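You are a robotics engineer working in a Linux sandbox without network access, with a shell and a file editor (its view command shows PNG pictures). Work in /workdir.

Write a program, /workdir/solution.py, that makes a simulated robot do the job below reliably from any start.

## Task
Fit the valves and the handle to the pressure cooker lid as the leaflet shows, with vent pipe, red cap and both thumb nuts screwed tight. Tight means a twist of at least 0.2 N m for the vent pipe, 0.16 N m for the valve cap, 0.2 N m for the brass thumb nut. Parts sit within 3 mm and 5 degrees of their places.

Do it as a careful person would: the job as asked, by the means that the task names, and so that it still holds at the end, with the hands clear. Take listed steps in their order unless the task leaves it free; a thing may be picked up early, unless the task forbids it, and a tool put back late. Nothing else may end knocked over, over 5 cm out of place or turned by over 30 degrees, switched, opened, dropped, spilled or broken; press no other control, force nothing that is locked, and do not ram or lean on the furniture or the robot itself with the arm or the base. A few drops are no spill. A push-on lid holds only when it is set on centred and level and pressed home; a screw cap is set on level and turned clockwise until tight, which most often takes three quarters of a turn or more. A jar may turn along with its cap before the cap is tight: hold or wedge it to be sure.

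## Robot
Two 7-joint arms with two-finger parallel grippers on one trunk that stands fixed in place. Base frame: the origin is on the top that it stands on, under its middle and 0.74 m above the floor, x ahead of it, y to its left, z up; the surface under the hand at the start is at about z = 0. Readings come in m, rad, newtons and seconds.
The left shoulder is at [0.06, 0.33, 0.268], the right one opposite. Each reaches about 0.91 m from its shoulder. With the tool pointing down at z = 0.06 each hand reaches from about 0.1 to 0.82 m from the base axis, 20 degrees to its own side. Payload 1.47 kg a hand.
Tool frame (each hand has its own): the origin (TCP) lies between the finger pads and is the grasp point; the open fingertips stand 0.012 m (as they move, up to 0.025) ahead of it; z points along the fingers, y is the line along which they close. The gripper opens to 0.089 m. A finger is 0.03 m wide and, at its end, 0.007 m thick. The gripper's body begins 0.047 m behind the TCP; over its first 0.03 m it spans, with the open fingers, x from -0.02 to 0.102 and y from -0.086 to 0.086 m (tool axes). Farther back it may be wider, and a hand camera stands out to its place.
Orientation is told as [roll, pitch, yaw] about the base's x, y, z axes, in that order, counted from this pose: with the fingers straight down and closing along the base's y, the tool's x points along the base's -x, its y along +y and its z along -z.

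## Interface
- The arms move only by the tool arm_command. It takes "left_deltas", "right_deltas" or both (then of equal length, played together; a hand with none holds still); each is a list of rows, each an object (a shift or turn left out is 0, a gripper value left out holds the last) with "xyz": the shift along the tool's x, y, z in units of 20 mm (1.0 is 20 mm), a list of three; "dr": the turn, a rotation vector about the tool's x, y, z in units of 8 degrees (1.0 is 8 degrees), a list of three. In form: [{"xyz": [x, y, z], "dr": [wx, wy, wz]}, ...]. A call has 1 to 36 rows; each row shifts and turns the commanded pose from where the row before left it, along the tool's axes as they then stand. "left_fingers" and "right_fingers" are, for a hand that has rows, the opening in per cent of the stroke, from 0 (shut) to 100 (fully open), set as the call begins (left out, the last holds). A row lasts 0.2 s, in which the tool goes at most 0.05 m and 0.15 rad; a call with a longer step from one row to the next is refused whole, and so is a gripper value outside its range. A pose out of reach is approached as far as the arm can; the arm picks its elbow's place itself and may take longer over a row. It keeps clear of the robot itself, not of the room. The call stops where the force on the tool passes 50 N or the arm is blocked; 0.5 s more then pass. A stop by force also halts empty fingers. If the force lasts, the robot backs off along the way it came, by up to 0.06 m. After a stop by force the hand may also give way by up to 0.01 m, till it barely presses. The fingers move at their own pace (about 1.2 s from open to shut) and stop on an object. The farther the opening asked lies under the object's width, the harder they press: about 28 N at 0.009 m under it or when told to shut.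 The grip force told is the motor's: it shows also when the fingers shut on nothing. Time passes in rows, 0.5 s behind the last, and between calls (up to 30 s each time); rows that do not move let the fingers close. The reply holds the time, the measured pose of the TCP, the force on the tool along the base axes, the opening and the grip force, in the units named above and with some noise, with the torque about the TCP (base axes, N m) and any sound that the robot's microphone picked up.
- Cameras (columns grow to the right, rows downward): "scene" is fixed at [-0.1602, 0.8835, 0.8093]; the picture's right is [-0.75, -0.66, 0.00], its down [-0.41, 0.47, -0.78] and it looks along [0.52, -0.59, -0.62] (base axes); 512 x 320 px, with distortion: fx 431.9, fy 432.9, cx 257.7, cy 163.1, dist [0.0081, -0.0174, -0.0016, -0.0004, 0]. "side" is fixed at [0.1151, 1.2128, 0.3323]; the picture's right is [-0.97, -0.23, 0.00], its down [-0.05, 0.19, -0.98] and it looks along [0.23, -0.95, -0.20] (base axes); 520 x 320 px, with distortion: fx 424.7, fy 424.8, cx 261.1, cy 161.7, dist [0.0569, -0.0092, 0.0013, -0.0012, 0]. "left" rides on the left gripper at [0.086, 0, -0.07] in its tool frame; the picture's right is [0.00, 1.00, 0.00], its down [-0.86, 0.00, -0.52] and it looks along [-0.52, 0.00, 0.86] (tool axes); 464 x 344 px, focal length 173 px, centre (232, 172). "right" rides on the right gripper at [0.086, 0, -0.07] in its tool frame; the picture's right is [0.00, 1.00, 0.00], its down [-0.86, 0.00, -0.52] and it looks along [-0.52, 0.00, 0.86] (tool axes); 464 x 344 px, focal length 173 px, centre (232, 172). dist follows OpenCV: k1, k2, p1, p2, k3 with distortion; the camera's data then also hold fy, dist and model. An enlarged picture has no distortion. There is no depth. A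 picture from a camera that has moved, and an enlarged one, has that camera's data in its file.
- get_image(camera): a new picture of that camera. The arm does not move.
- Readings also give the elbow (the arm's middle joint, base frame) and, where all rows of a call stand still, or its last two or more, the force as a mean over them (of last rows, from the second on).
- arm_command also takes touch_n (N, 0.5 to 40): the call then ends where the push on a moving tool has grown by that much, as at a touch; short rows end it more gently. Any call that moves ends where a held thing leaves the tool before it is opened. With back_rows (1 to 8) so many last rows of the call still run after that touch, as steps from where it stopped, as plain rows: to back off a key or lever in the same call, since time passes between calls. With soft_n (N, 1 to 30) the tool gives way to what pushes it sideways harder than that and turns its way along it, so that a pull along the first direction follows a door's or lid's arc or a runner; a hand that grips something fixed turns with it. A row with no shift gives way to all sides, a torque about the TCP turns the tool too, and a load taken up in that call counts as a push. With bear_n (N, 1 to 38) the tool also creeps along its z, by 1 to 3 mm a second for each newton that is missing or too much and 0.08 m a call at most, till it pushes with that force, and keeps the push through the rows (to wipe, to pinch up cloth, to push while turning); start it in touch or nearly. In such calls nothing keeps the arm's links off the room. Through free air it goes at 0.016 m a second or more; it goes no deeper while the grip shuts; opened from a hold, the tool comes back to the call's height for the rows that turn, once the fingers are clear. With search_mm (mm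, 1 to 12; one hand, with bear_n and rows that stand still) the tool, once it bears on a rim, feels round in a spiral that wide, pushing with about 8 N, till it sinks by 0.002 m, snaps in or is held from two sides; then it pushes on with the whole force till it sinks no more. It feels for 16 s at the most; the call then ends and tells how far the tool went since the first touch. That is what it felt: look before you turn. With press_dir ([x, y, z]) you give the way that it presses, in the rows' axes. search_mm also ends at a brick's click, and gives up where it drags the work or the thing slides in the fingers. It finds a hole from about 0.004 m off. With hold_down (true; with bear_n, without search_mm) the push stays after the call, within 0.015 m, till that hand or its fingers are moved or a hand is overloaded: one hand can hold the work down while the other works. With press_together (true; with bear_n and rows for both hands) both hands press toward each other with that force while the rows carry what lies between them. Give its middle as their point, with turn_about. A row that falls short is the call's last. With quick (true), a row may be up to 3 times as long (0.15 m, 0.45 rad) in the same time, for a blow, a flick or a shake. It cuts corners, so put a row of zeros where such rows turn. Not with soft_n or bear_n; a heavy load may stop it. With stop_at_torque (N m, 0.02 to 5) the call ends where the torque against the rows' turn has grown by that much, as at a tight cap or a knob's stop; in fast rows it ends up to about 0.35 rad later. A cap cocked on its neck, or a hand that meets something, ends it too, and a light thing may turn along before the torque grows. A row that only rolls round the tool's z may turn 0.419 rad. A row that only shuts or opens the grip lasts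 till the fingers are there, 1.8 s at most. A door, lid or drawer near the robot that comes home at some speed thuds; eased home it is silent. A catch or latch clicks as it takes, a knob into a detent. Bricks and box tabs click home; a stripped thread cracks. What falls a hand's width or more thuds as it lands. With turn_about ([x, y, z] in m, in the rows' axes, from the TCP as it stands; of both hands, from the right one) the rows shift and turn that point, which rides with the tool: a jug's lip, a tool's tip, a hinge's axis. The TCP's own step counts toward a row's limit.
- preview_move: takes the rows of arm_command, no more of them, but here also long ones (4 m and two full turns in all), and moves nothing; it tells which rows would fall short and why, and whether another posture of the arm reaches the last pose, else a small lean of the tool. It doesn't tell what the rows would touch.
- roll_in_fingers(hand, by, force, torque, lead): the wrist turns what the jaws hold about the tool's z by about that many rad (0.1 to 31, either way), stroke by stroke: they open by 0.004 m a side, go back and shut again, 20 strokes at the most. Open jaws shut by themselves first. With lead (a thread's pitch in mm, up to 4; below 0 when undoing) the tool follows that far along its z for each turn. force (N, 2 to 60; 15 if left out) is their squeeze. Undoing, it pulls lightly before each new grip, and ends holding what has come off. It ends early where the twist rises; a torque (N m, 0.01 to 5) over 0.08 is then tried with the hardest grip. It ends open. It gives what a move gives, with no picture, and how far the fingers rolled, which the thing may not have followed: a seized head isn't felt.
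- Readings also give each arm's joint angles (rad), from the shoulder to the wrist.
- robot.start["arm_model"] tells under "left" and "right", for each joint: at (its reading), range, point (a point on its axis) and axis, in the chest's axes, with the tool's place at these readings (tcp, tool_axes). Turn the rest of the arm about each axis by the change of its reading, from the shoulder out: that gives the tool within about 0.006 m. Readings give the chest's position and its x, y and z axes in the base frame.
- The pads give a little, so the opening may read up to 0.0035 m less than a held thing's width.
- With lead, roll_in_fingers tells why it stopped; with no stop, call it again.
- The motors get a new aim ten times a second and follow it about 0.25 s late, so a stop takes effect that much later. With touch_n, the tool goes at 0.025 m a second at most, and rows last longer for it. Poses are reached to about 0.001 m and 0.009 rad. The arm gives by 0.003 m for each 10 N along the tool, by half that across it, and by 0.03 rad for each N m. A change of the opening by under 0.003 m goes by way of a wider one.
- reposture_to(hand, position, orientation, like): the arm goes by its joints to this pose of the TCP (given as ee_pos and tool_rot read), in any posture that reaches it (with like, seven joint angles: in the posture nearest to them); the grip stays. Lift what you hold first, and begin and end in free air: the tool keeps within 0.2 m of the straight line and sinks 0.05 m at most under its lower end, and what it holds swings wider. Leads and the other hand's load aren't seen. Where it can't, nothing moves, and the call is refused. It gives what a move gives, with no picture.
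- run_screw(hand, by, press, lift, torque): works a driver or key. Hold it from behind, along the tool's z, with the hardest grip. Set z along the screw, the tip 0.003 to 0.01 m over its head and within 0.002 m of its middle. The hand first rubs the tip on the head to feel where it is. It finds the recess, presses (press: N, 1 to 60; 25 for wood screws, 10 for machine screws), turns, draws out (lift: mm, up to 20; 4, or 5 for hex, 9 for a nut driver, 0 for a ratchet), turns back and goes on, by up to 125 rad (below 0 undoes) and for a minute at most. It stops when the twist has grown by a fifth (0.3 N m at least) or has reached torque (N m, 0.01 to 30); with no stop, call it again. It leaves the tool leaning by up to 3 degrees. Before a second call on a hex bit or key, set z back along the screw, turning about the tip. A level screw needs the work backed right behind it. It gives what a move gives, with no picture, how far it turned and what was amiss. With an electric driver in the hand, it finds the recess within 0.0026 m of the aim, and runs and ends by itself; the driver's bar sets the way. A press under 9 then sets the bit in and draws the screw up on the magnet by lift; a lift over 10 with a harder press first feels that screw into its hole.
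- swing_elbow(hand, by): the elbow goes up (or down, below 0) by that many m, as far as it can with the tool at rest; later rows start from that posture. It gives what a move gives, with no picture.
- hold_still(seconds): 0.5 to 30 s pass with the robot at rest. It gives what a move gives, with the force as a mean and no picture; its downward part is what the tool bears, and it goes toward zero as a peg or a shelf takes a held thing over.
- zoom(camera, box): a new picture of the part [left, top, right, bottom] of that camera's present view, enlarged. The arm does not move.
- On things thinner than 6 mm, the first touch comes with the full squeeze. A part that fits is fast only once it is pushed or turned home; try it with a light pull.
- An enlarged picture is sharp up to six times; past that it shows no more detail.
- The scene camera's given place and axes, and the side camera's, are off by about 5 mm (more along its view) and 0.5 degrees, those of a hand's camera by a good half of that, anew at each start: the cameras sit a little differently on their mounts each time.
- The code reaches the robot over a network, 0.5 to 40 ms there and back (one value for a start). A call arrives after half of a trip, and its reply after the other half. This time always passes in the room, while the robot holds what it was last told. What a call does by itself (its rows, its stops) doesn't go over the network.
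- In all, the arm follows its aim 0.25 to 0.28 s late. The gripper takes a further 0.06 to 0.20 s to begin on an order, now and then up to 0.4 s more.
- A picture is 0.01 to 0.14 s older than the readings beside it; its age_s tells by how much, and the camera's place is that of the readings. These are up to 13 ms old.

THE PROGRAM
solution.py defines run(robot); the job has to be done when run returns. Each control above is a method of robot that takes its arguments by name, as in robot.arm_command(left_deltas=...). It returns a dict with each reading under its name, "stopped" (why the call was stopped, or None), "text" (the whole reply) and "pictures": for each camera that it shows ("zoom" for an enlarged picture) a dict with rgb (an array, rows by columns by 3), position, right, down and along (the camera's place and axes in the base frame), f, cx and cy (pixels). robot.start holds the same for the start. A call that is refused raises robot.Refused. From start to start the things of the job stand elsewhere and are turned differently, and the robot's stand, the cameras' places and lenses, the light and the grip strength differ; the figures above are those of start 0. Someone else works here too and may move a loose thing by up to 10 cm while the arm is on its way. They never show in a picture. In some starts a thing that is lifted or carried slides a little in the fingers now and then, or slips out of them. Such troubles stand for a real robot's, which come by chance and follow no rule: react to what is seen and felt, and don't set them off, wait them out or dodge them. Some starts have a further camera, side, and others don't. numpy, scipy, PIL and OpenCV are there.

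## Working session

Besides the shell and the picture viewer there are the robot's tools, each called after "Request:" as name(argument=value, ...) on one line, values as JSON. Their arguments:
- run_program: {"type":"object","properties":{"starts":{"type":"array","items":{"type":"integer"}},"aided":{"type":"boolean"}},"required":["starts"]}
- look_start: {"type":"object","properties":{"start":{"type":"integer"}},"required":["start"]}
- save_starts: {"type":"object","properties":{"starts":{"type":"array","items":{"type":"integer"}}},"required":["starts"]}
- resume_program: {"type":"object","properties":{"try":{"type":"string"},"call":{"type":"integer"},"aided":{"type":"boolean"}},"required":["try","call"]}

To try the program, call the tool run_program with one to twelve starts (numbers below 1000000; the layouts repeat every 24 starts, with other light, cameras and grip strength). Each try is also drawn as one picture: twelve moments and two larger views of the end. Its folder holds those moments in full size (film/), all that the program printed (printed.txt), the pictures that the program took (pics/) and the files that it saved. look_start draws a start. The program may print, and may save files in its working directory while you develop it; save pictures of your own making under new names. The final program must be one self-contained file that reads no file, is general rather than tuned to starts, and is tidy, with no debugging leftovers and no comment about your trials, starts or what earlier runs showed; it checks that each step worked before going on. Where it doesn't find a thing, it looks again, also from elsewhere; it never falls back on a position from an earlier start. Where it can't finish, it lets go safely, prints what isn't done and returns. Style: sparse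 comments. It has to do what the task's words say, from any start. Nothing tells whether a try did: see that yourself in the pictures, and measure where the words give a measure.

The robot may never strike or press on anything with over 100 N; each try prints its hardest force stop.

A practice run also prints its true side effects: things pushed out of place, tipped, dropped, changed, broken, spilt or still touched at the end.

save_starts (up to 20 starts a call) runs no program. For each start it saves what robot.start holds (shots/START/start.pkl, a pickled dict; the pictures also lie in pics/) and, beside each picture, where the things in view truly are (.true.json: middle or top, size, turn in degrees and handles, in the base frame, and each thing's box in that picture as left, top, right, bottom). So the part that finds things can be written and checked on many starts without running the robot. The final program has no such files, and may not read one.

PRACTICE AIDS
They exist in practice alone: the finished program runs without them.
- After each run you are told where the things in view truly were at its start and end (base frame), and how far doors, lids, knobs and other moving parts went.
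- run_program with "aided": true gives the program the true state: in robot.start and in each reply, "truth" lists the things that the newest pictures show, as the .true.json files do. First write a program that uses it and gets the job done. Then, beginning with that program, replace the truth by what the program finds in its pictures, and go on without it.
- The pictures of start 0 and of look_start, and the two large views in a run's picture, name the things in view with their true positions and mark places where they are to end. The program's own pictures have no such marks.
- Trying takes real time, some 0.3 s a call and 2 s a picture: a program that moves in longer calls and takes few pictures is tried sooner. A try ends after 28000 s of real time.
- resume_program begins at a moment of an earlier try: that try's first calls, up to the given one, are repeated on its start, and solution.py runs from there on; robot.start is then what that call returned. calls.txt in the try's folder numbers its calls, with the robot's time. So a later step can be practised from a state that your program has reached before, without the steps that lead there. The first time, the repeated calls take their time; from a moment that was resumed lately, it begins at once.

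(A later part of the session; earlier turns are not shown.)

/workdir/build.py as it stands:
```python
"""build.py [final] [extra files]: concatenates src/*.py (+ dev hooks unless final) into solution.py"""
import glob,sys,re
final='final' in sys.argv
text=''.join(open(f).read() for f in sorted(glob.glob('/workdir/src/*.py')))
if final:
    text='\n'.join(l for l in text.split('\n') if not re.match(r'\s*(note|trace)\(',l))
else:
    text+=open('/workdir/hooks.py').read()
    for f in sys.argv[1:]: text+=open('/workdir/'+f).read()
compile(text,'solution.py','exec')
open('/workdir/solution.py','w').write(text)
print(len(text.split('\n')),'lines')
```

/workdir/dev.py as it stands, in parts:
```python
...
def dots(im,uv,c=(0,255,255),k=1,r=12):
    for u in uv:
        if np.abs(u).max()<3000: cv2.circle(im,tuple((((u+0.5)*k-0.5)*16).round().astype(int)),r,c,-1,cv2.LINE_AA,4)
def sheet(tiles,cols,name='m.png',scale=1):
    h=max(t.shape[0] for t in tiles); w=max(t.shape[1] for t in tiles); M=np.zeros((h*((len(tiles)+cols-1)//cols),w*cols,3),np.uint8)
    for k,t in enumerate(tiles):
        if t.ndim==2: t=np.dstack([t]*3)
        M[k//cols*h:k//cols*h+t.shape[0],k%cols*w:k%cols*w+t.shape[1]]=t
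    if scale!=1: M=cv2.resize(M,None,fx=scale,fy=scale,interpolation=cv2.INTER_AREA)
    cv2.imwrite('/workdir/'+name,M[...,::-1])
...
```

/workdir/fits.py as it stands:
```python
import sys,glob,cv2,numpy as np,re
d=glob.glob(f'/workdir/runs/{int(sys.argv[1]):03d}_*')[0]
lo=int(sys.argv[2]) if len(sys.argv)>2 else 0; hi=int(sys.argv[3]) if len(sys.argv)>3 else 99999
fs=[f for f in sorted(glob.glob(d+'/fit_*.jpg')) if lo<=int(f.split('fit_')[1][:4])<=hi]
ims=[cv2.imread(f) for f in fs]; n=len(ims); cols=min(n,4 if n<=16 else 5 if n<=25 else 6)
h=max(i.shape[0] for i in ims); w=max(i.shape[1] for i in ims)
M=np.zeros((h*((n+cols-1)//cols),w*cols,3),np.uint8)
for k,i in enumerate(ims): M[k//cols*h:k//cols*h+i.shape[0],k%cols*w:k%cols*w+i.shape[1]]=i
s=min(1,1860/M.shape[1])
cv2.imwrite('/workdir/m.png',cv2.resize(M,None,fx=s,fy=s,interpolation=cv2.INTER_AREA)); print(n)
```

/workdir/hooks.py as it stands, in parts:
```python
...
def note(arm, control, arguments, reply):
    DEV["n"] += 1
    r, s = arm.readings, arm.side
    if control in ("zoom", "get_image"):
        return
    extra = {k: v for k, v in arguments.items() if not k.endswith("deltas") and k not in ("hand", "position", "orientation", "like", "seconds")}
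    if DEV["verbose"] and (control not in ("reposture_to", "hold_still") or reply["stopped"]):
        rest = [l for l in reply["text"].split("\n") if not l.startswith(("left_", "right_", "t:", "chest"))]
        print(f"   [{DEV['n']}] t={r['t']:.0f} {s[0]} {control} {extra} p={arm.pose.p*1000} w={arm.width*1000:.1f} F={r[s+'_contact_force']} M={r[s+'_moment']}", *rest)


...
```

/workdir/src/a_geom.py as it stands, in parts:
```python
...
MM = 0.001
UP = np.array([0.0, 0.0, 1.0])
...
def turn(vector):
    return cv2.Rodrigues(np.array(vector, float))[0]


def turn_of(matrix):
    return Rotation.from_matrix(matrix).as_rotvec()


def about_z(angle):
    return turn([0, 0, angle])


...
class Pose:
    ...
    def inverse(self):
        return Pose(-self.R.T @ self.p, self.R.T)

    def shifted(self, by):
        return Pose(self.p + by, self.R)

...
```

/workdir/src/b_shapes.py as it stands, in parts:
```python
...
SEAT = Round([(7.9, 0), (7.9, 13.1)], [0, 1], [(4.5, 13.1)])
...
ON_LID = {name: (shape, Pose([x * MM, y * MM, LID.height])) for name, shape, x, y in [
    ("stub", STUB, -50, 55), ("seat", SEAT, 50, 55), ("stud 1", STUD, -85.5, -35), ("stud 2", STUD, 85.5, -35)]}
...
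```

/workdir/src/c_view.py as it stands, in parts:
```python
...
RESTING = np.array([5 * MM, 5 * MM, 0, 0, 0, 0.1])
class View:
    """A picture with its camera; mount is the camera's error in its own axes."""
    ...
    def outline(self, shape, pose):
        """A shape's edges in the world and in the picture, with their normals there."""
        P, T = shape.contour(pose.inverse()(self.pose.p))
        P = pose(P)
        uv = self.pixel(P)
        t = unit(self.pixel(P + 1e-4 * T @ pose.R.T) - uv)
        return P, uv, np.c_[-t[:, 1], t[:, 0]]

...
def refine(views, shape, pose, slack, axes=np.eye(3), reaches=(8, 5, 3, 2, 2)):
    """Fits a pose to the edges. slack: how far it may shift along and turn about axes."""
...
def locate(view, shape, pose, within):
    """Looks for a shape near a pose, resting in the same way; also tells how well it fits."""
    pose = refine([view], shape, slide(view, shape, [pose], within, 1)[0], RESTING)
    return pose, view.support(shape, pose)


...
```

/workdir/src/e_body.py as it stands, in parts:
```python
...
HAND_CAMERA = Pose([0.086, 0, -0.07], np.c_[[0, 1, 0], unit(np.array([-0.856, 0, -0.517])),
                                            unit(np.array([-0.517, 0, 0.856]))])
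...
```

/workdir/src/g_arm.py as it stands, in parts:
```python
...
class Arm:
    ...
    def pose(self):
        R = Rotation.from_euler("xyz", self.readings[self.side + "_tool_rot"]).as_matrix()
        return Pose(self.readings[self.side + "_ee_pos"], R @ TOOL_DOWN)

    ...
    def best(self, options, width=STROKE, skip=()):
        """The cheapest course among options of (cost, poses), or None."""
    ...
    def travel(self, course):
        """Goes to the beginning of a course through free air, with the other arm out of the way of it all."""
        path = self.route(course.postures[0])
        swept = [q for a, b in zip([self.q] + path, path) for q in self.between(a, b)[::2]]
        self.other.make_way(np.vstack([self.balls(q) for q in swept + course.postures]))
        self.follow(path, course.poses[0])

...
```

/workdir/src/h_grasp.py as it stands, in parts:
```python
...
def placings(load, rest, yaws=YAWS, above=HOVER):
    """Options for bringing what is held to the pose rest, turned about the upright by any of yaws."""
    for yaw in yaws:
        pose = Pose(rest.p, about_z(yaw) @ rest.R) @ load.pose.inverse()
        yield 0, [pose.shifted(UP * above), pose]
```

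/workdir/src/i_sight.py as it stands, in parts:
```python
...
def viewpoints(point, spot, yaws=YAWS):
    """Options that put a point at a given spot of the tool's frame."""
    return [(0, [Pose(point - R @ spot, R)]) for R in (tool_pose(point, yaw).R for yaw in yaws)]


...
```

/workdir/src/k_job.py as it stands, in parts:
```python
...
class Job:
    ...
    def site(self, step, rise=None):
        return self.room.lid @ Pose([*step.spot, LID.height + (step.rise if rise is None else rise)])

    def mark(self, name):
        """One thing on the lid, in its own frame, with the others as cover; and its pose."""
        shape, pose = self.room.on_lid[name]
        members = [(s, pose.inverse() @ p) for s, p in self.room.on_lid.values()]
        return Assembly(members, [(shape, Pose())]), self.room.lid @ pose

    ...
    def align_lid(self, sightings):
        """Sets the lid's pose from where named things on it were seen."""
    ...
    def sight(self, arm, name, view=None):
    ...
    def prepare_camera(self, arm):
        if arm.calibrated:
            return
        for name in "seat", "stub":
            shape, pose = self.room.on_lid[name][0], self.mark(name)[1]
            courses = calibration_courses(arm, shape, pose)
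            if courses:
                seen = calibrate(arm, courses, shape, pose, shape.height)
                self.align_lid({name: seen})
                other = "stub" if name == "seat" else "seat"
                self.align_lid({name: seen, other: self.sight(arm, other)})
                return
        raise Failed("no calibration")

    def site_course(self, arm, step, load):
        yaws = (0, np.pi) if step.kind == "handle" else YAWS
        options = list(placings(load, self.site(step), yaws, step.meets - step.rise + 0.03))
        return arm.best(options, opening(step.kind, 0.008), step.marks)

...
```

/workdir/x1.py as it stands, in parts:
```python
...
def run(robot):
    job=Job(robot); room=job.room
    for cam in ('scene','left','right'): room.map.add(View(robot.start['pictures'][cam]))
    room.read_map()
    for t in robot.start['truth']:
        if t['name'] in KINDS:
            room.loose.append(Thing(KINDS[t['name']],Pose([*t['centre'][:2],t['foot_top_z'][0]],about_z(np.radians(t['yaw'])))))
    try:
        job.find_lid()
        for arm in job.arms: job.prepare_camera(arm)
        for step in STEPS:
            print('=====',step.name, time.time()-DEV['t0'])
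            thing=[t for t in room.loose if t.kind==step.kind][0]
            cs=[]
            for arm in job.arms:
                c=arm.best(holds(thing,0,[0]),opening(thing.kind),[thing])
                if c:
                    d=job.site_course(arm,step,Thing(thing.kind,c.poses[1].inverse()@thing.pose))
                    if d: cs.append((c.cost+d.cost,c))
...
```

View /workdir/m.png

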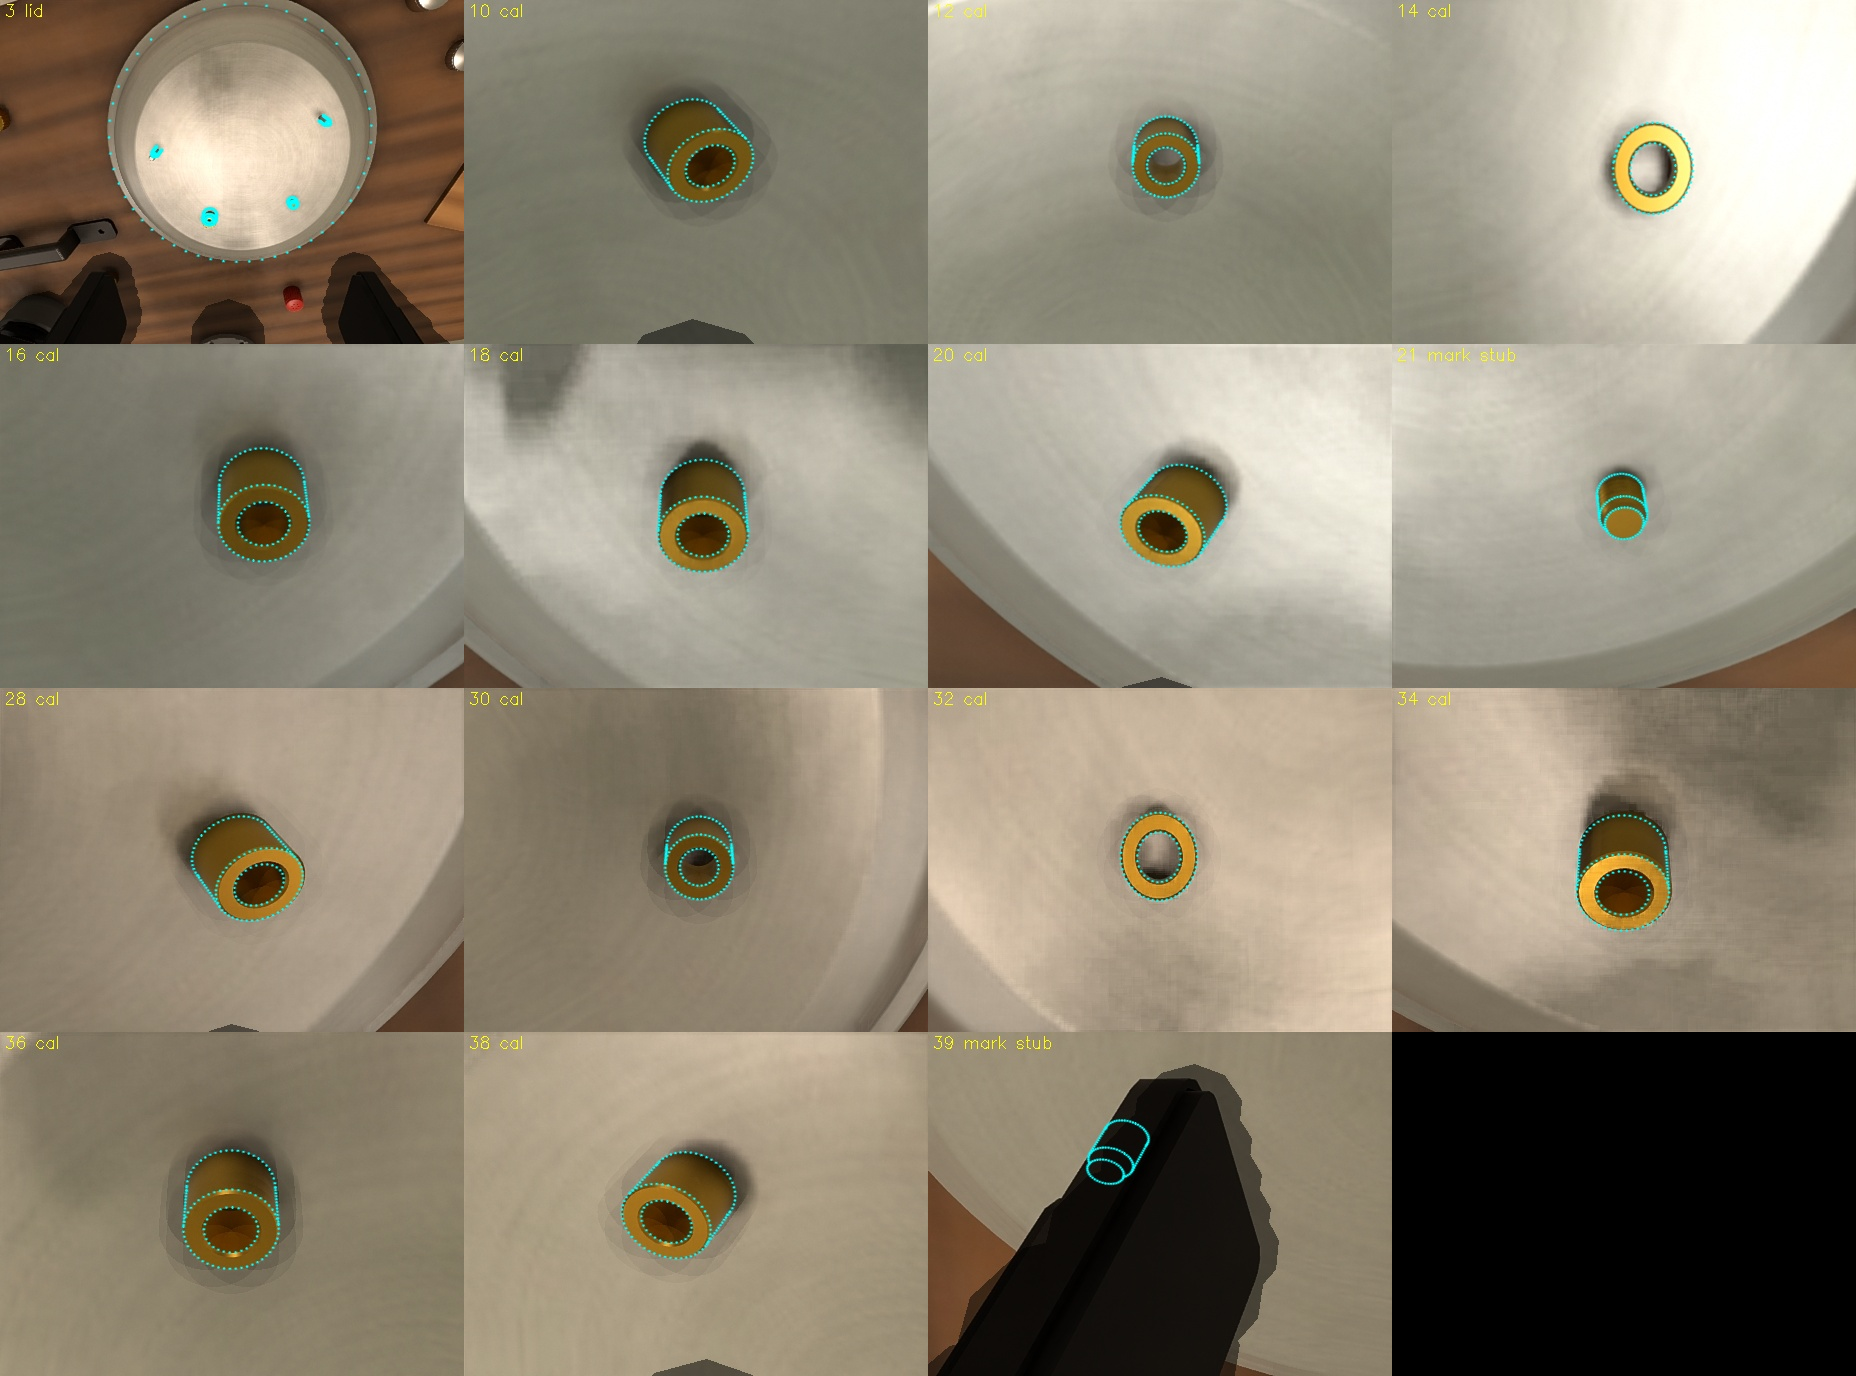

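```bash
cd /workdir; python3 - <<'EOF'
p='/workdir/src/k_job.py'
s=open(p).read()
s=s.replace('''                self.align_lid({name: seen, other: self.sight(arm, other)})
''','''                course = arm.best(viewpoints(self.mark(other)[1].p, np.array([0.02, 0, 0.1])))
                if course:
                    arm.travel(course)
                    self.align_lid({name: seen, other: self.sight(arm, other)})
''')
open(p,'w').write(s)
EOF
python3 build.py x1.py
```

```text
1295 lines
```

Request:
run_program(starts=[9], aided=true)

```text
start 9: the program ran to its end; ended at 95 s after 41 calls; force stops 0; side effects: none; picture: runs/009_start9/film.png
truly, at the start (base frame, m): cooker lid middle [0.416, -0.148, 0.03], turned 131.0 degrees; fibre washer middle [0.551, -0.418, 0.018], turned -73.0 degrees; pressure weight middle [0.633, -0.211, 0.019], turned 58.0 degrees; valve plunger middle [0.688, -0.288, 0.011], turned 75.0 degrees; lid handle middle [0.174, 0.03, 0.025], turned -49.0 degrees; vent pipe middle [0.617, -0.284, 0.02], turned -123.0 degrees; valve cap middle [0.26, -0.338, 0.016], turned -121.0 degrees; brass thumb nut middle [0.32, 0.109, 0.008], turned 58.0 degrees; brass thumb nut middle [0.15, -0.071, 0.008], turned 165.0 degrees; valve parts board middle [0.537, -0.47, 0.01], turned -73.0 degrees; leaflet middle [0.632, 0.042, 0.133], turned -47.0 degrees
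truly, at the end (base frame, m): cooker lid middle [0.416, -0.148, 0.03], turned 131.0 degrees; fibre washer middle [0.551, -0.418, 0.018], turned -73.0 degrees; pressure weight middle [0.633, -0.211, 0.019], turned 58.0 degrees; valve plunger middle [0.688, -0.288, 0.011], turned 75.0 degrees; lid handle middle [0.174, 0.03, 0.025], turned -49.0 degrees; vent pipe middle [0.617, -0.284, 0.02], turned -123.0 degrees; valve cap middle [0.26, -0.338, 0.016], turned -121.0 degrees; brass thumb nut middle [0.32, 0.109, 0.008], turned 58.0 degrees; brass thumb nut middle [0.15, -0.071, 0.008], turned 165.0 degrees; valve parts board middle [0.537, -0.47, 0.01], turned -73.0 degrees; leaflet middle [0.632, 0.042, 0.133], turned -47.0 degrees
 [3] lid rim=0.73 fit=[0.82 0.61 0.47] p=[ 417.68 -145.66   -0.  ] yaw=132.3
 [10] cal support=0.74 d=[-1.09  1.57 -3.63]
 [12] cal support=0.91 d=[-1.18  1.83 -3.56]
 [14] cal support=0.85 d=[-2.83 -2.52 -2.33]
 [16] cal support=0.63 d=[-2.9  -2.11 -3.95]
 [18] cal support=0.74 d=[ 1.38 -1.47 -3.5 ]
 [20] cal support=0.68 d=[ 1.58 -1.47 -4.13]
 [20] calibrated x=[-2.25  2.79 -2.98  2.8  -0.43 -4.95 -0.81 -0.76] miss=[ 0.88  0.12 -0.14 -1.06  0.73  1.15 -1.86 -1.88  0.97  0.31 -0.64  1.07]
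 [20] align d=[-0.81 -0.76  0.  ] turn=0.0 p=[ 416.87 -146.42   -0.  ] yaw=132.3
 [22] mark stub support=0.81 d=[-0.99 -1.16 -0.  ]
 [22] align d=[ 0.06 -1.2  -0.  ] turn=-0.87 p=[ 416.93 -147.63   -0.  ] yaw=131.43
 [29] cal support=0.7 d=[-2.94  0.29  0.31]
 [31] cal support=0.86 d=[-0.36 -1.7   2.91]
 [33] cal support=0.89 d=[0.77 0.39 4.83]
 [35] cal support=0.66 d=[-1.61 -1.69  0.64]
 [37] cal support=0.63 d=[-1.89  0.29  3.99]
 [39] cal support=0.65 d=[-2.26  0.51  4.68]
 [39] calibrated x=[-1.9  -1.89  4.09 -5.43 10.03 -2.29 -0.87 -0.64] miss=[ 0.41 -0.76 -0.07 -1.23 -0.13  1.1  -1.4  -0.45  1.2   1.91 -0.05 -0.87]
 [39] align d=[-0.87 -0.64  0.  ] turn=0.0 p=[ 416.06 -148.26   -0.  ] yaw=131.43
 [41] mark stub support=0.81 d=[ 0.28 -0.02 -0.  ]
 [41] align d=[ 0.07  0.07 -0.  ] turn=0.11 p=[ 416.13 -148.19   -0.  ] yaw=131.54
===== washer 113.53238987922668
Traceback (most recent call last):
  File "solution.py", line 1279, in run
    c=min(cs,key=lambda x:x[0])[1]; arm=c.arm
      ~~~^^^^^^^^^^^^^^^^^^^^^^
ValueError: min() iterable argument is empty
```

```bash
cd /workdir; python3 - <<'EOF'
p='/workdir/src/k_job.py'
s=open(p).read()
s=s.replace('''placings(load, self.site(step), yaws, step.meets - step.rise + 0.03))''','''placings(load, self.site(step, step.rise + 0.003), yaws, step.meets - step.rise + 0.027))''')
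open(p,'w').write(s)
p='/workdir/x1.py'
s=open(p).read()
s=s.replace("for arm in job.arms: job.prepare_camera(arm)","job.prepare_camera(job.arms[1])").replace("for arm in job.arms:\n                c=","for arm in job.arms[1:]:\n                c=")
open(p,'w').write(s)
EOF
python3 build.py x1.py
```

```text
1295 lines
```

Request:
run_program(starts=[9], aided=true)

```text
start 9: the program ran to its end; ended at 126 s after 83 calls; force stops 0; side effects: cl plug on the floor; picture: runs/010_start9/film.png
truly, at the start (base frame, m): cooker lid middle [0.416, -0.148, 0.03], turned 131.0 degrees; fibre washer middle [0.551, -0.418, 0.018], turned -73.0 degrees; pressure weight middle [0.633, -0.211, 0.019], turned 58.0 degrees; valve plunger middle [0.688, -0.288, 0.011], turned 75.0 degrees; lid handle middle [0.174, 0.03, 0.025], turned -49.0 degrees; vent pipe middle [0.617, -0.284, 0.02], turned -123.0 degrees; valve cap middle [0.26, -0.338, 0.016], turned -121.0 degrees; brass thumb nut middle [0.32, 0.109, 0.008], turned 58.0 degrees; brass thumb nut middle [0.15, -0.071, 0.008], turned 165.0 degrees; valve parts board middle [0.537, -0.47, 0.01], turned -73.0 degrees; leaflet middle [0.632, 0.042, 0.133], turned -47.0 degrees
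truly, at the end (base frame, m): cooker lid middle [0.417, -0.148, 0.03], turned 131.0 degrees; fibre washer middle [0.408, -0.222, 0.038], turned -73.0 degrees; pressure weight middle [0.633, -0.211, 0.019], turned 58.0 degrees; valve plunger middle [-0.092, 0.044, 0.007], turned 147.0 degrees; lid handle middle [0.174, 0.03, 0.025], turned -49.0 degrees; vent pipe middle [0.437, -0.185, 0.05], turned -106.0 degrees; valve cap middle [0.26, -0.338, 0.016], turned -121.0 degrees; brass thumb nut middle [0.32, 0.109, 0.008], turned 58.0 degrees; brass thumb nut middle [0.15, -0.071, 0.008], turned 165.0 degrees; leaflet middle [0.632, 0.042, 0.133], turned -47.0 degrees; valve parts board middle [0.537, -0.47, 0.01], turned -73.0 degrees
f: [3.316, -3.491]
   [70] t=107 r arm_command {} p=[ 689.4 -288.7   38.1] w=28.6 F=[0.2, -0.2, -1.0] M=[-0.01, 0.0, 0.0] right joints allow a turn about the tool's z of: [3.316, -3.491]
   [71] t=109 r arm_command {'right_fingers': 0.0} p=[ 689.3 -288.6   38.6] w=12.7 F=[-0.3, 0.2, 0.7] M=[0.02, 0.0, 0.01] right joints allow a turn about the tool's z of: [3.316, -3.491]
   [72] t=110 r arm_command {} p=[ 690.8 -288.5  110. ] w=12.7 F=[-0.1, -0.4, -1.5] M=[0.01, -0.04, -0.01] right joints allow a turn about the tool's z of: [3.316, -3.491]
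 [73] in hand support=0.64 p=[-4.07  0.8  40.66] d=[-3.57  0.8   2.06] tilt=[ 0.14 -2.28  0.01]
 [76] mark seat support=0.85 d=[-0.21 -0.75  0.  ]
 [76] align d=[-0.21 -0.75  0.  ] turn=0.0 p=[ 416.63 -149.11   -0.  ] yaw=131.1
 [76] in hand support=0.78 p=[-4.14  0.78 40.5 ] d=[-0.07 -0.02 -0.15] tilt=[0.06 0.03 0.  ]
   [77] t=120 r arm_command {} p=[ 345.1 -145.    93.4] w=12.7 F=[0.0, 0.5, -0.4] M=[0.02, 0.03, -0.03] right joints allow a turn about the tool's z of: [3.665, -3.316]
   [78] t=121 r arm_command {} p=[ 343.  -145.9   93.1] w=12.7 F=[0.8, -0.8, -0.5] M=[0.01, -0.01, -0.03] right joints allow a turn about the tool's z of: [3.665, -4.014]
   [79] t=122 r arm_command {} p=[ 344.4 -145.7   92.8] w=12.7 F=[-0.1, 0.5, -0.5] M=[-0.01, 0.0, -0.02] right joints allow a turn about the tool's z of: [3.665, -3.316]
 [79] above part=[-0.25 -0.12 15.67] tcp=[ 0.05 -2.81 56.3 ]
   [80] t=123 r arm_command {'touch_n': 3} p=[ 343.7 -146.2   88.5] w=12.7 F=[-0.5, -0.7, 0.6] M=[-0.01, 0.01, -0.04] right joints allow a turn about the tool's z of: [3.665, -3.316] stopped in row 4 (right hand): the force on the tool changed by as much as was asked; the commanded pose now lies on the row's line, as far along as the tool got
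 [80] down part=[-0.17  0.73 11.37] tcp=[ 0.14 -1.95 52.  ]
   [81] t=125 r arm_command {'right_fingers': 27.86516853932585} p=[ 343.7 -146.1   88.5] w=24.9 F=[-0.6, -0.3, -0.3] M=[-0.02, 0.03, 0.01] right joints allow a turn about the tool's z of: [3.665, -3.316]
   [82] t=126 r arm_command {} p=[ 343.3 -146.5  157.9] w=24.9 F=[0.0, 0.1, 0.8] M=[0.02, -0.01, 0.0] right joints allow a turn about the tool's z of: [3.84, -4.014]
 [83] inspect support=0.41 p=[-0.17  0.04 -4.5 ] tilt=0.21
===== cap 144.30739188194275
Traceback (most recent call last):
  File "solution.py", line 1279, in run
    c=min(cs,key=lambda x:x[0])[1]; arm=c.arm
      ~~~^^^^^^^^^^^^^^^^^^^^^^
ValueError: min() iterable argument is empty
```

```bash
cd /workdir; sed -i 's/("left_", "right_", "t:", "chest")/("left_", "right_", "t:", "chest", "right joints", "left joints")/' hooks.py; sed 's/right joints allow a turn about the tool.s z of: \[[^]]*\]//' runs/010_start9/printed.txt | cut -c1-330; python3 fits.py 10 20
```

```text
 [3] lid rim=0.74 fit=[0.82 0.85 0.49] p=[ 418.93 -147.87   -0.  ] yaw=130.15
 [5] cal support=0.71 d=[-5.02 -1.62  0.48]
 [7] cal support=0.85 d=[-2.43 -2.85  3.12]
 [9] cal support=0.9 d=[-1.19 -1.46 -0.14]
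 [11] cal support=0.68 d=[-3.92 -2.49  0.82]
 [13] cal support=0.62 d=[-3.67 -1.08  4.06]
 [15] cal support=0.67 d=[-4.18 -1.06  5.04]
 [15] calibrated x=[-0.1  -0.88  5.1   1.04  0.81 -0.88 -2.63 -1.93] miss=[ 0.98  2.05  0.48 -0.26 -2.74  0.03  2.35 -2.22 -2.42  1.35  0.92 -0.95]
 [15] align d=[-2.63 -1.93  0.  ] turn=0.0 p=[ 416.3 -149.8   -0. ] yaw=130.15
 [17] mark stub support=0.81 d=[ 1.37  0.94 -0.  ]
 [17] align d=[ 0.1   1.16 -0.  ] turn=0.95 p=[ 416.39 -148.64   -0.  ] yaw=131.1
===== washer 35.24847912788391
   [18] t=33 r arm_command {'right_fingers': 46.96629213483147} p=[ 389.4 -213.3  136.8] w=41.6 F=[0.4, -0.8, -0.1] M=[0.0, 0.03, -0.03] 
 [20] take washer support=0.87 d=[-0.41 -1.32 -0.  ] p=[ 550.59 -419.32   18.  ]
   [21] t=36 r arm_command {} p=[ 549.8 -418.3   47. ] w=41.6 F=[0.6, 0.6, 0.9] M=[0.03, -0.05, 0.0] 
   [22] t=37 r arm_command {} p=[ 551.1 -420.1   48. ] w=41.6 F=[-0.6, -0.6, -0.8] M=[0.01, -0.01, 0.01] 
   [23] t=38 r arm_command {} p=[ 550.8 -418.4   48.3] w=41.6 F=[-0.1, -0.1, 0.1] M=[-0.01, -0.03, -0.01] 
   [24] t=39 r arm_command {} p=[ 550.2 -419.7   48. ] w=41.6 F=[-0.3, 0.1, 0.1] M=[0.02, 0.0, 0.0] 
   [25] t=40 r arm_command {'touch_n': 4} p=[ 551.8 -418.8   39.5] w=41.6 F=[-0.2, -0.2, 0.0] M=[0.01, -0.02, 0.0] 
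   [26] t=40 r arm_command {} p=[ 549.9 -419.    39.6] w=41.6 F=[0.8, -0.5, 0.2] M=[0.03, -0.03, 0.01] 
   [27] t=41 r arm_command {} p=[ 550.7 -419.4   39.5] w=41.6 F=[0.1, -0.2, 0.5] M=[0.05, -0.03, 0.02] 
   [28] t=42 r arm_command {'right_fingers': 0.0} p=[ 551.  -419.6   40.9] w=24.5 F=[0.0, -0.6, 2.6] M=[0.0, -0.04, -0.05] 
   [29] t=44 r arm_command {} p=[ 550.1 -421.2  108.9] w=24.5 F=[-0.8, -0.8, 0.1] M=[0.05, -0.02, -0.01] 
 [30] in hand support=0.68 p=[ 1.87  0.39 26.68] d=[2.59 0.39 1.79] tilt=[ 0.04 -1.84  0.  ]
 [32] mark stub support=0.83 d=[ 0.71  0.14 -0.  ]
 [32] align d=[ 0.71  0.14 -0.  ] turn=0.0 p=[ 417.11 -148.5    -0.  ] yaw=131.1
 [32] in hand support=0.79 p=[ 1.86  0.62 26.88] d=[-0.02  0.22  0.2 ] tilt=[0.01 0.51 0.  ]
   [33] t=48 r arm_command {} p=[ 406.5 -220.    77.1] w=24.5 F=[-0.1, -0.3, 0.3] M=[-0.02, 0.01, -0.01] 
   [34] t=50 r arm_command {} p=[ 403.8 -221.6   76.7] w=24.5 F=[-1.2, -0.5, 0.2] M=[-0.02, 0.0, 0.0] 
   [35] t=50 r arm_command {} p=[ 405.7 -221.    78.1] w=24.5 F=[-0.2, -0.4, -0.3] M=[0.0, 0.02, 0.03] 
 [35] above part=[ 0.27 -0.11 14.81] tcp=[ 2.86  1.25 41.6 ]
   [36] t=52 r arm_command {'touch_n': 3} p=[ 405.7 -222.    71.5] w=24.5 F=[-0.6, 0.1, 1.5] M=[0.01, 0.02, 0.01]  stopped in row 5 (right hand): the force on the tool changed by as much as was asked; the commanded pose now lies on the row's line, as far along as the tool got
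 [36] down part=[-0.48  0.55  8.21] tcp=[ 2.1   1.91 35.  ]
   [37] t=53 r arm_command {'right_fingers': 42.47191011235955} p=[ 405.7 -222.    71.4] w=37.2 F=[0.2, -0.1, 0.6] M=[0.02, -0.02, 0.0] 
   [38] t=54 r arm_command {} p=[ 405.4 -221.7  141.2] w=37.2 F=[-0.5, 0.1, -1.4] M=[-0.05, 0.01, -0.01] 
 [39] inspect support=0.8 p=[ 0.22  0.18 -0.31] tilt=0.65
===== vent pipe 65.25143051147461
   [41] t=59 r arm_command {'right_fingers': 47.86516853932584} p=[ 617.4 -284.    97.5] w=42.5 F=[0.1, 0.4, 0.4] M=[0.0, 0.02, 0.0] 
 [42] take vent pipe support=0.8 d=[ 0.3  -0.53 -0.  ] p=[ 617.3  -284.53   19.65]
   [43] t=60 r arm_command {} p=[ 617.9 -285.3   67.1] w=42.5 F=[0.0, -0.4, 1.0] M=[-0.01, -0.01, 0.0] 
   [44] t=61 r arm_command {} p=[ 617.  -284.5   67. ] w=42.5 F=[-0.1, -0.2, -0.1] M=[0.03, 0.01, -0.03] 
   [45] t=63 r arm_command {'touch_n': 4} p=[ 616.7 -283.5   27.5] w=42.5 F=[0.3, -1.2, -0.1] M=[0.02, 0.02, 0.02] 
   [46] t=63 r arm_command {} p=[ 617.5 -285.    27.9] w=42.5 F=[0.7, 0.1, 0.1] M=[0.0, 0.03, 0.02] 
   [47] t=65 r arm_command {'right_fingers': 0.0} p=[ 617.7 -284.5   28.2] w=26.8 F=[0.0, 0.8, -0.2] M=[0.03, 0.01, 0.02] 
   [48] t=66 r arm_command {} p=[ 617.7 -284.4   97.9] w=26.8 F=[0.0, -0.3, 0.2] M=[0.0, -0.01, 0.03] 
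 [49] in hand support=0.83 p=[-2.38  0.89 28.95] d=[-1.98  0.89  0.75] tilt=[-0.03 -0.95 -0.  ]
 [51] mark washer support=0.83 d=[-0.26  0.13 -0.  ]
 [51] align d=[-0.26  0.13 -0.  ] turn=0.0 p=[ 416.85 -148.37   -0.  ] yaw=131.1
 [51] in hand support=0.85 p=[-2.37  0.76 29.57] d=[ 0.   -0.13  0.62] tilt=[-0.03 -0.47 -0.  ]
   [52] t=70 r arm_command {} p=[ 411.3 -220.8   78.6] w=26.8 F=[0.4, -0.2, -1.1] M=[-0.01, -0.04, -0.05] 
   [53] t=70 r arm_command {} p=[ 408.9 -220.9   80.5] w=26.8 F=[0.3, 0.3, -0.9] M=[0.01, 0.01, 0.02] 
   [54] t=71 r arm_command {} p=[ 409.  -220.8   80.4] w=26.8 F=[-0.2, 0.6, -0.9] M=[-0.02, 0.01, 0.0] 
   [55] t=72 r arm_command {} p=[ 408.9 -220.9   80.2] w=26.8 F=[0.8, 0.2, -0.2] M=[0.01, -0.01, 0.0] 
   [56] t=73 r arm_command {} p=[ 410.  -221.3   80. ] w=26.8 F=[-0.5, -0.2, -0.2] M=[-0.04, -0.05, 0.02] 
   [57] t=73 r arm_command {} p=[ 410.4 -220.2   79.6] w=26.8 F=[0.9, -0.8, 0.0] M=[-0.04, -0.01, -0.01] 
   [58] t=74 r arm_command {} p=[ 410.  -221.2   80.5] w=26.8 F=[-0.9, -0.4, 0.1] M=[0.01, 0.02, -0.02] 
 [58] above part=[-0.33 -0.11 14.39] tcp=[-0.39 -1.97 44.  ]
   [59] t=76 r arm_command {'touch_n': 3} p=[ 409.9 -222.    74.6] w=26.8 F=[-0.6, -1.0, -0.6] M=[0.01, 0.0, -0.05]  stopped in row 5 (right hand): the force on the tool changed by as much as was asked; the commanded pose now lies on the row's line, as far along as the tool got
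 [59] down part=[-0.89  0.51  8.49] tcp=[-0.92 -1.36 38.1 ]
   [60] t=96 r roll_in_fingers {'by': 31, 'force': 15, 'torque': 0.3, 'lead': 1.5} p=[ 410.1 -221.9   72. ] w=0.0 F=[0.4, 1.0, -0.3] M=[0.0, 0.0, 0.01] fingers rolled: 2.618 strokes: 2 stopped: the grip shut on nothing
 [60] rolled part=[-2.17  0.45  5.92] tcp=[-0.98 -1.58 35.5 ]
t: 96.3
left_ee_pos: [0.4657, 0.221, 0.3597]
left_tool_rot: [0.002, 0.0, 1.279]
left_contact_force: [-0.1, -0.4, 0.1]
left_mean force: [-0.11, -0.01, 0.13]
left_moment: [-0.02, 0.03, 0.0]
left_gripper_width: 0.0887
left_finger_force: 0.1
left_joint angles: [0.265, -0.192, -0.003, 1.868, 0.0, 1.468, -1.6]
left_elbow: [0.0571, 0.3276, 0.5636]
right_ee_pos: [0.4101, -0.2219, 0.072]
right_tool_rot: [0.015, 0.012, -2.43]
right_contact_force: [0.4, 1.0, -0.3]
right_mean force: [-0.01, 0.15, 0.07]
right_moment: [0.0, 0.0, 0.01]
right_gripper_width: 0.0
right_finger_force: 22.8
right_joint angles: [0.216, -0.058, 0.087, 2.627, -0.01, 0.553, -0.4]
right_elbow: [0.0914, -0.3181, 0.5639]
chest position: [-0.0, -0.0001, 0.268]
chest axes: [[1.0, 0.0, 0.0], [0.0, 1.0, 0.0], [0.0, 0.0, 1.0]]
fingers rolled: 2.618
strokes: 2
stopped: the grip shut on nothing
   [61] t=98 r arm_command {'right_fingers': 43.37078651685394} p=[ 410.  -221.9   71.9] w=38.7 F=[0.0, -0.6, 0.3] M=[-0.02, 0.0, 0.02] 
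   [62] t=99 r arm_command {} p=[ 409.7 -221.9  142.4] w=38.7 F=[0.0, -0.1, -0.6] M=[0.0, -0.04, -0.01] 
 [63] inspect support=0.22 p=[0.03 0.19 1.19] tilt=0.42
===== plunger 110.45192956924438
   [64] t=101 r arm_command {'right_fingers': 32.359550561797754} p=[ 409.8 -221.8  142. ] w=28.6 F=[-0.2, -1.1, 0.9] M=[0.0, 0.01, -0.01] 
 [66] take plunger support=0.83 d=[ 1.06 -0.5   0.  ] p=[ 689.06 -288.5    11.35]
   [67] t=105 r arm_command {} p=[ 687.9 -287.2   51.6] w=28.6 F=[0.1, -0.4, 0.3] M=[-0.01, 0.01, -0.02] 
   [68] t=106 r arm_command {} p=[ 689.2 -288.1   51. ] w=28.6 F=[0.4, 0.6, -0.1] M=[0.02, 0.02, -0.02] 
   [69] t=107 r arm_command {'touch_n': 4} p=[ 689.2 -289.7   39.2] w=28.6 F=[0.5, -0.7, 0.6] M=[0.04, -0.02, 0.0] 
   [70] t=107 r arm_command {} p=[ 689.4 -288.7   38.1] w=28.6 F=[0.2, -0.2, -1.0] M=[-0.01, 0.0, 0.0] 
   [71] t=109 r arm_command {'right_fingers': 0.0} p=[ 689.3 -288.6   38.6] w=12.7 F=[-0.3, 0.2, 0.7] M=[0.02, 0.0, 0.01] 
   [72] t=110 r arm_command {} p=[ 690.8 -288.5  110. ] w=12.7 F=[-0.1, -0.4, -1.5] M=[0.01, -0.04, -0.01] 
 [73] in hand support=0.64 p=[-4.07  0.8  40.66] d=[-3.57  0.8   2.06] tilt=[ 0.14 -2.28  0.01]
 [76] mark seat support=0.85 d=[-0.21 -0.75  0.  ]
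 [76] align d=[-0.21 -0.75  0.  ] turn=0.0 p=[ 416.63 -149.11   -0.  ] yaw=131.1
 [76] in hand support=0.78 p=[-4.14  0.78 40.5 ] d=[-0.07 -0.02 -0.15] tilt=[0.06 0.03 0.  ]
   [77] t=120 r arm_command {} p=[ 345.1 -145.    93.4] w=12.7 F=[0.0, 0.5, -0.4] M=[0.02, 0.03, -0.03] 
   [78] t=121 r arm_command {} p=[ 343.  -145.9   93.1] w=12.7 F=[0.8, -0.8, -0.5] M=[0.01, -0.01, -0.03] 
   [79] t=122 r arm_command {} p=[ 344.4 -145.7   92.8] w=12.7 F=[-0.1, 0.5, -0.5] M=[-0.01, 0.0, -0.02] 
 [79] above part=[-0.25 -0.12 15.67] tcp=[ 0.05 -2.81 56.3 ]
   [80] t=123 r arm_command {'touch_n': 3} p=[ 343.7 -146.2   88.5] w=12.7 F=[-0.5, -0.7, 0.6] M=[-0.01, 0.01, -0.04]  stopped in row 4 (right hand): the force on the tool changed by as much as was asked; the commanded pose now lies on the row's line, as far along as the tool got
 [80] down part=[-0.17  0.73 11.37] tcp=[ 0.14 -1.95 52.  ]
   [81] t=125 r arm_command {'right_fingers': 27.86516853932585} p=[ 343.7 -146.1   88.5] w=24.9 F=[-0.6, -0.3, -0.3] M=[-0.02, 0.03, 0.01] 
   [82] t=126 r arm_command {} p=[ 343.3 -146.5  157.9] w=24.9 F=[0.0, 0.1, 0.8] M=[0.02, -0.01, 0.0] 
 [83] inspect support=0.41 p=[-0.17  0.04 -4.5 ] tilt=0.21
===== cap 144.30739188194275
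Traceback (most recent call last):
  File "solution.py", line 1279, in run
    c=min(cs,key=lambda x:x[0])[1]; arm=c.arm
      ~~~^^^^^^^^^^^^^^^^^^^^^^
ValueError: min() iterable argument is empty
15
```

View /workdir/m.png

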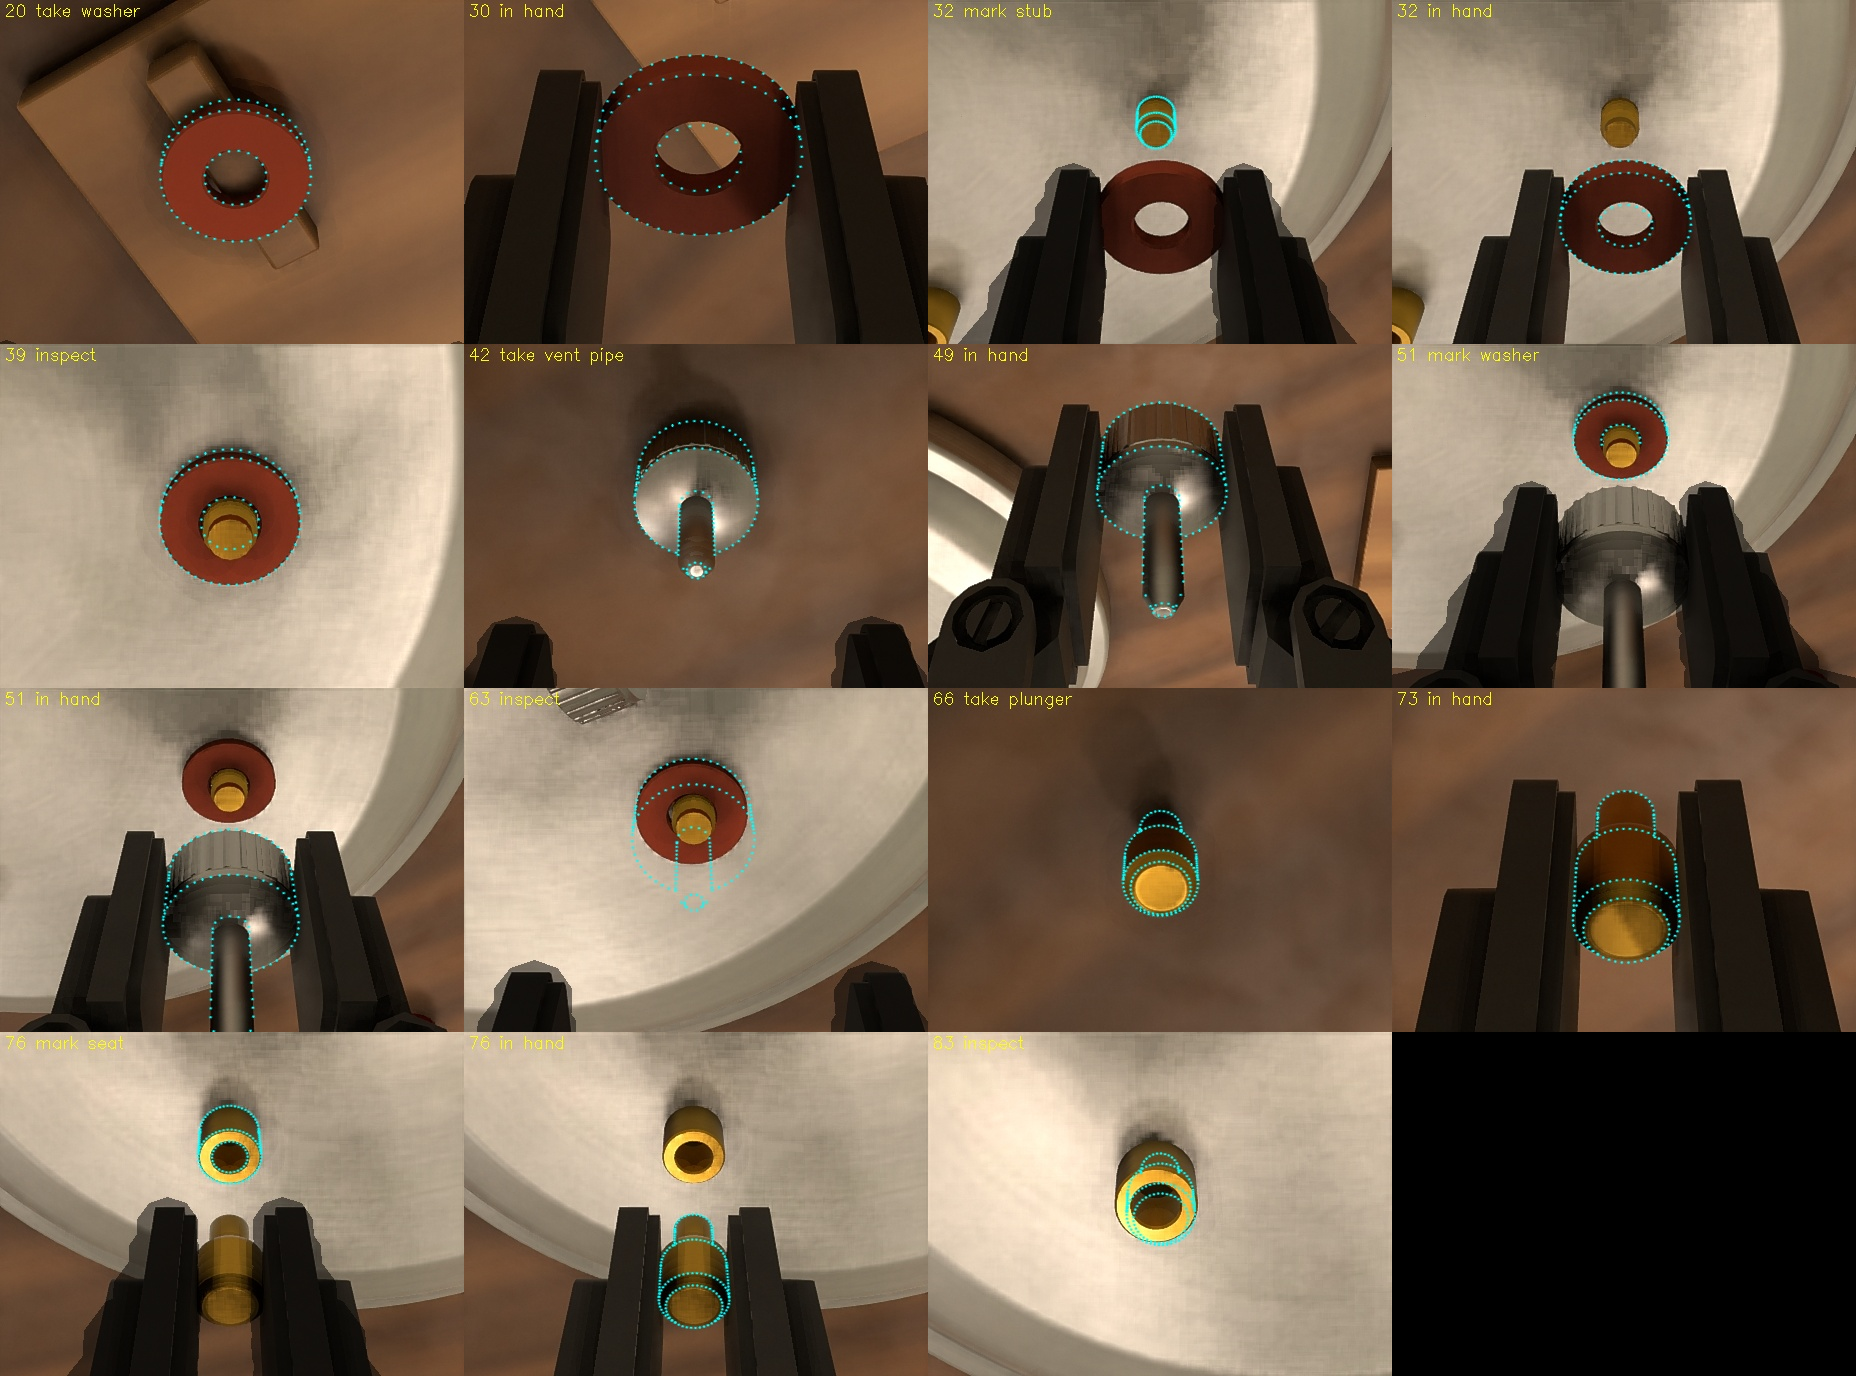

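```bash
cd /workdir; cat >> dev.py <<'EOF'
def pic(run,n):
    d=glob.glob(f'/workdir/runs/{run:03d}_*')[0]; f=glob.glob(f'{d}/pics/{n:03d}_*.png')[0]
    p=json.load(open(f[:-4]+'.json')); p={k:(np.array(v) if isinstance(v,list) else v) for k,v in p.items()}
    p['rgb']=cv2.imread(f)[...,::-1].copy(); return p
EOF
cat > t.py <<'EOF'
exec(open('dev.py').read())
r=pickle.load(open('runs/007_start2/close2.pkl','rb'))
E=[]
for tag,h,p,R,pc in r:
    if h=='right':
        rel=Pose(p,R).inverse()@View(pc).told
        E.append(np.r_[rel.p*1000,turn_of(HAND_CAMERA.R.T@rel.R)*1000])
E=np.array(E); print(E.mean(0),E.std(0))
views=[(8,n) for n in (28,30,32,34,36,38)]+[(9,n) for n in (29,31,33,35,37,39)]+[(10,n) for n in (5,7,9,11,13,15)]
lid=Pose([.416,-.148,0],about_z(np.radians(131.4))); pose=lid@ON_LID['seat'][1]
mount0=Pose([-.002,-.0019,.004],turn([-.0055,.011,-.003]))
shots=[];tiles=[]
for run,n in views:
    v=View(pic(run,n),mount0)
    seen,s=locate(v,SEAT,pose,0.01)
    seen=refine([v],SEAT,seen,RESTING+[0,0,3*MM,0,0,0],reaches=(3,2,2))
    ray=v.pose.inverse()(seen(UP*SEAT.height)); shots.append((v.told,ray[:2]/ray[2]))
    print(run,n,(seen.p-pose.p)*1000,pic(run,n)['age_s'],v.f,v.centre)
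    im=v.rgb.copy(); dots(im,v.outline(SEAT,seen)[1],r=8); tiles.append(im[90:270,140:320])
def err(x):
    m=Pose(x[:3],turn(x[3:6])); mk=pose.shifted([*x[6:],0])
    seen=np.array([(t@m).inverse()(mk(UP*SEAT.height)) for t,_ in shots])
    return np.r_[(seen[:,:2]/seen[:,2:]-[r for _,r in shots]).ravel()/0.0006,x[:3]/.006,x[3:6]/.012]
f=least_squares(err,np.zeros(8),x_scale=.001); print(f.x*1000); print(f.fun[:-6].reshape(3,12)*0.6)
print(np.sqrt(np.diag(np.linalg.inv(f.jac.T@f.jac)))*1000)
sheet(tiles,6,scale=1.6)
EOF
python3 t.py
```

```text
[ 86.314  -0.072 -69.86   -0.482  -1.147   1.347] [0.413 0.32  0.176 0.997 1.182 1.02 ]Traceback (most recent call last):
  File "/workdir/t.py", line 14, in <module>
    v=View(pic(run,n),mount0)
           ~~~^^^^^^^
  File "<string>", line 38, in pic
IndexError: list index out of range
```

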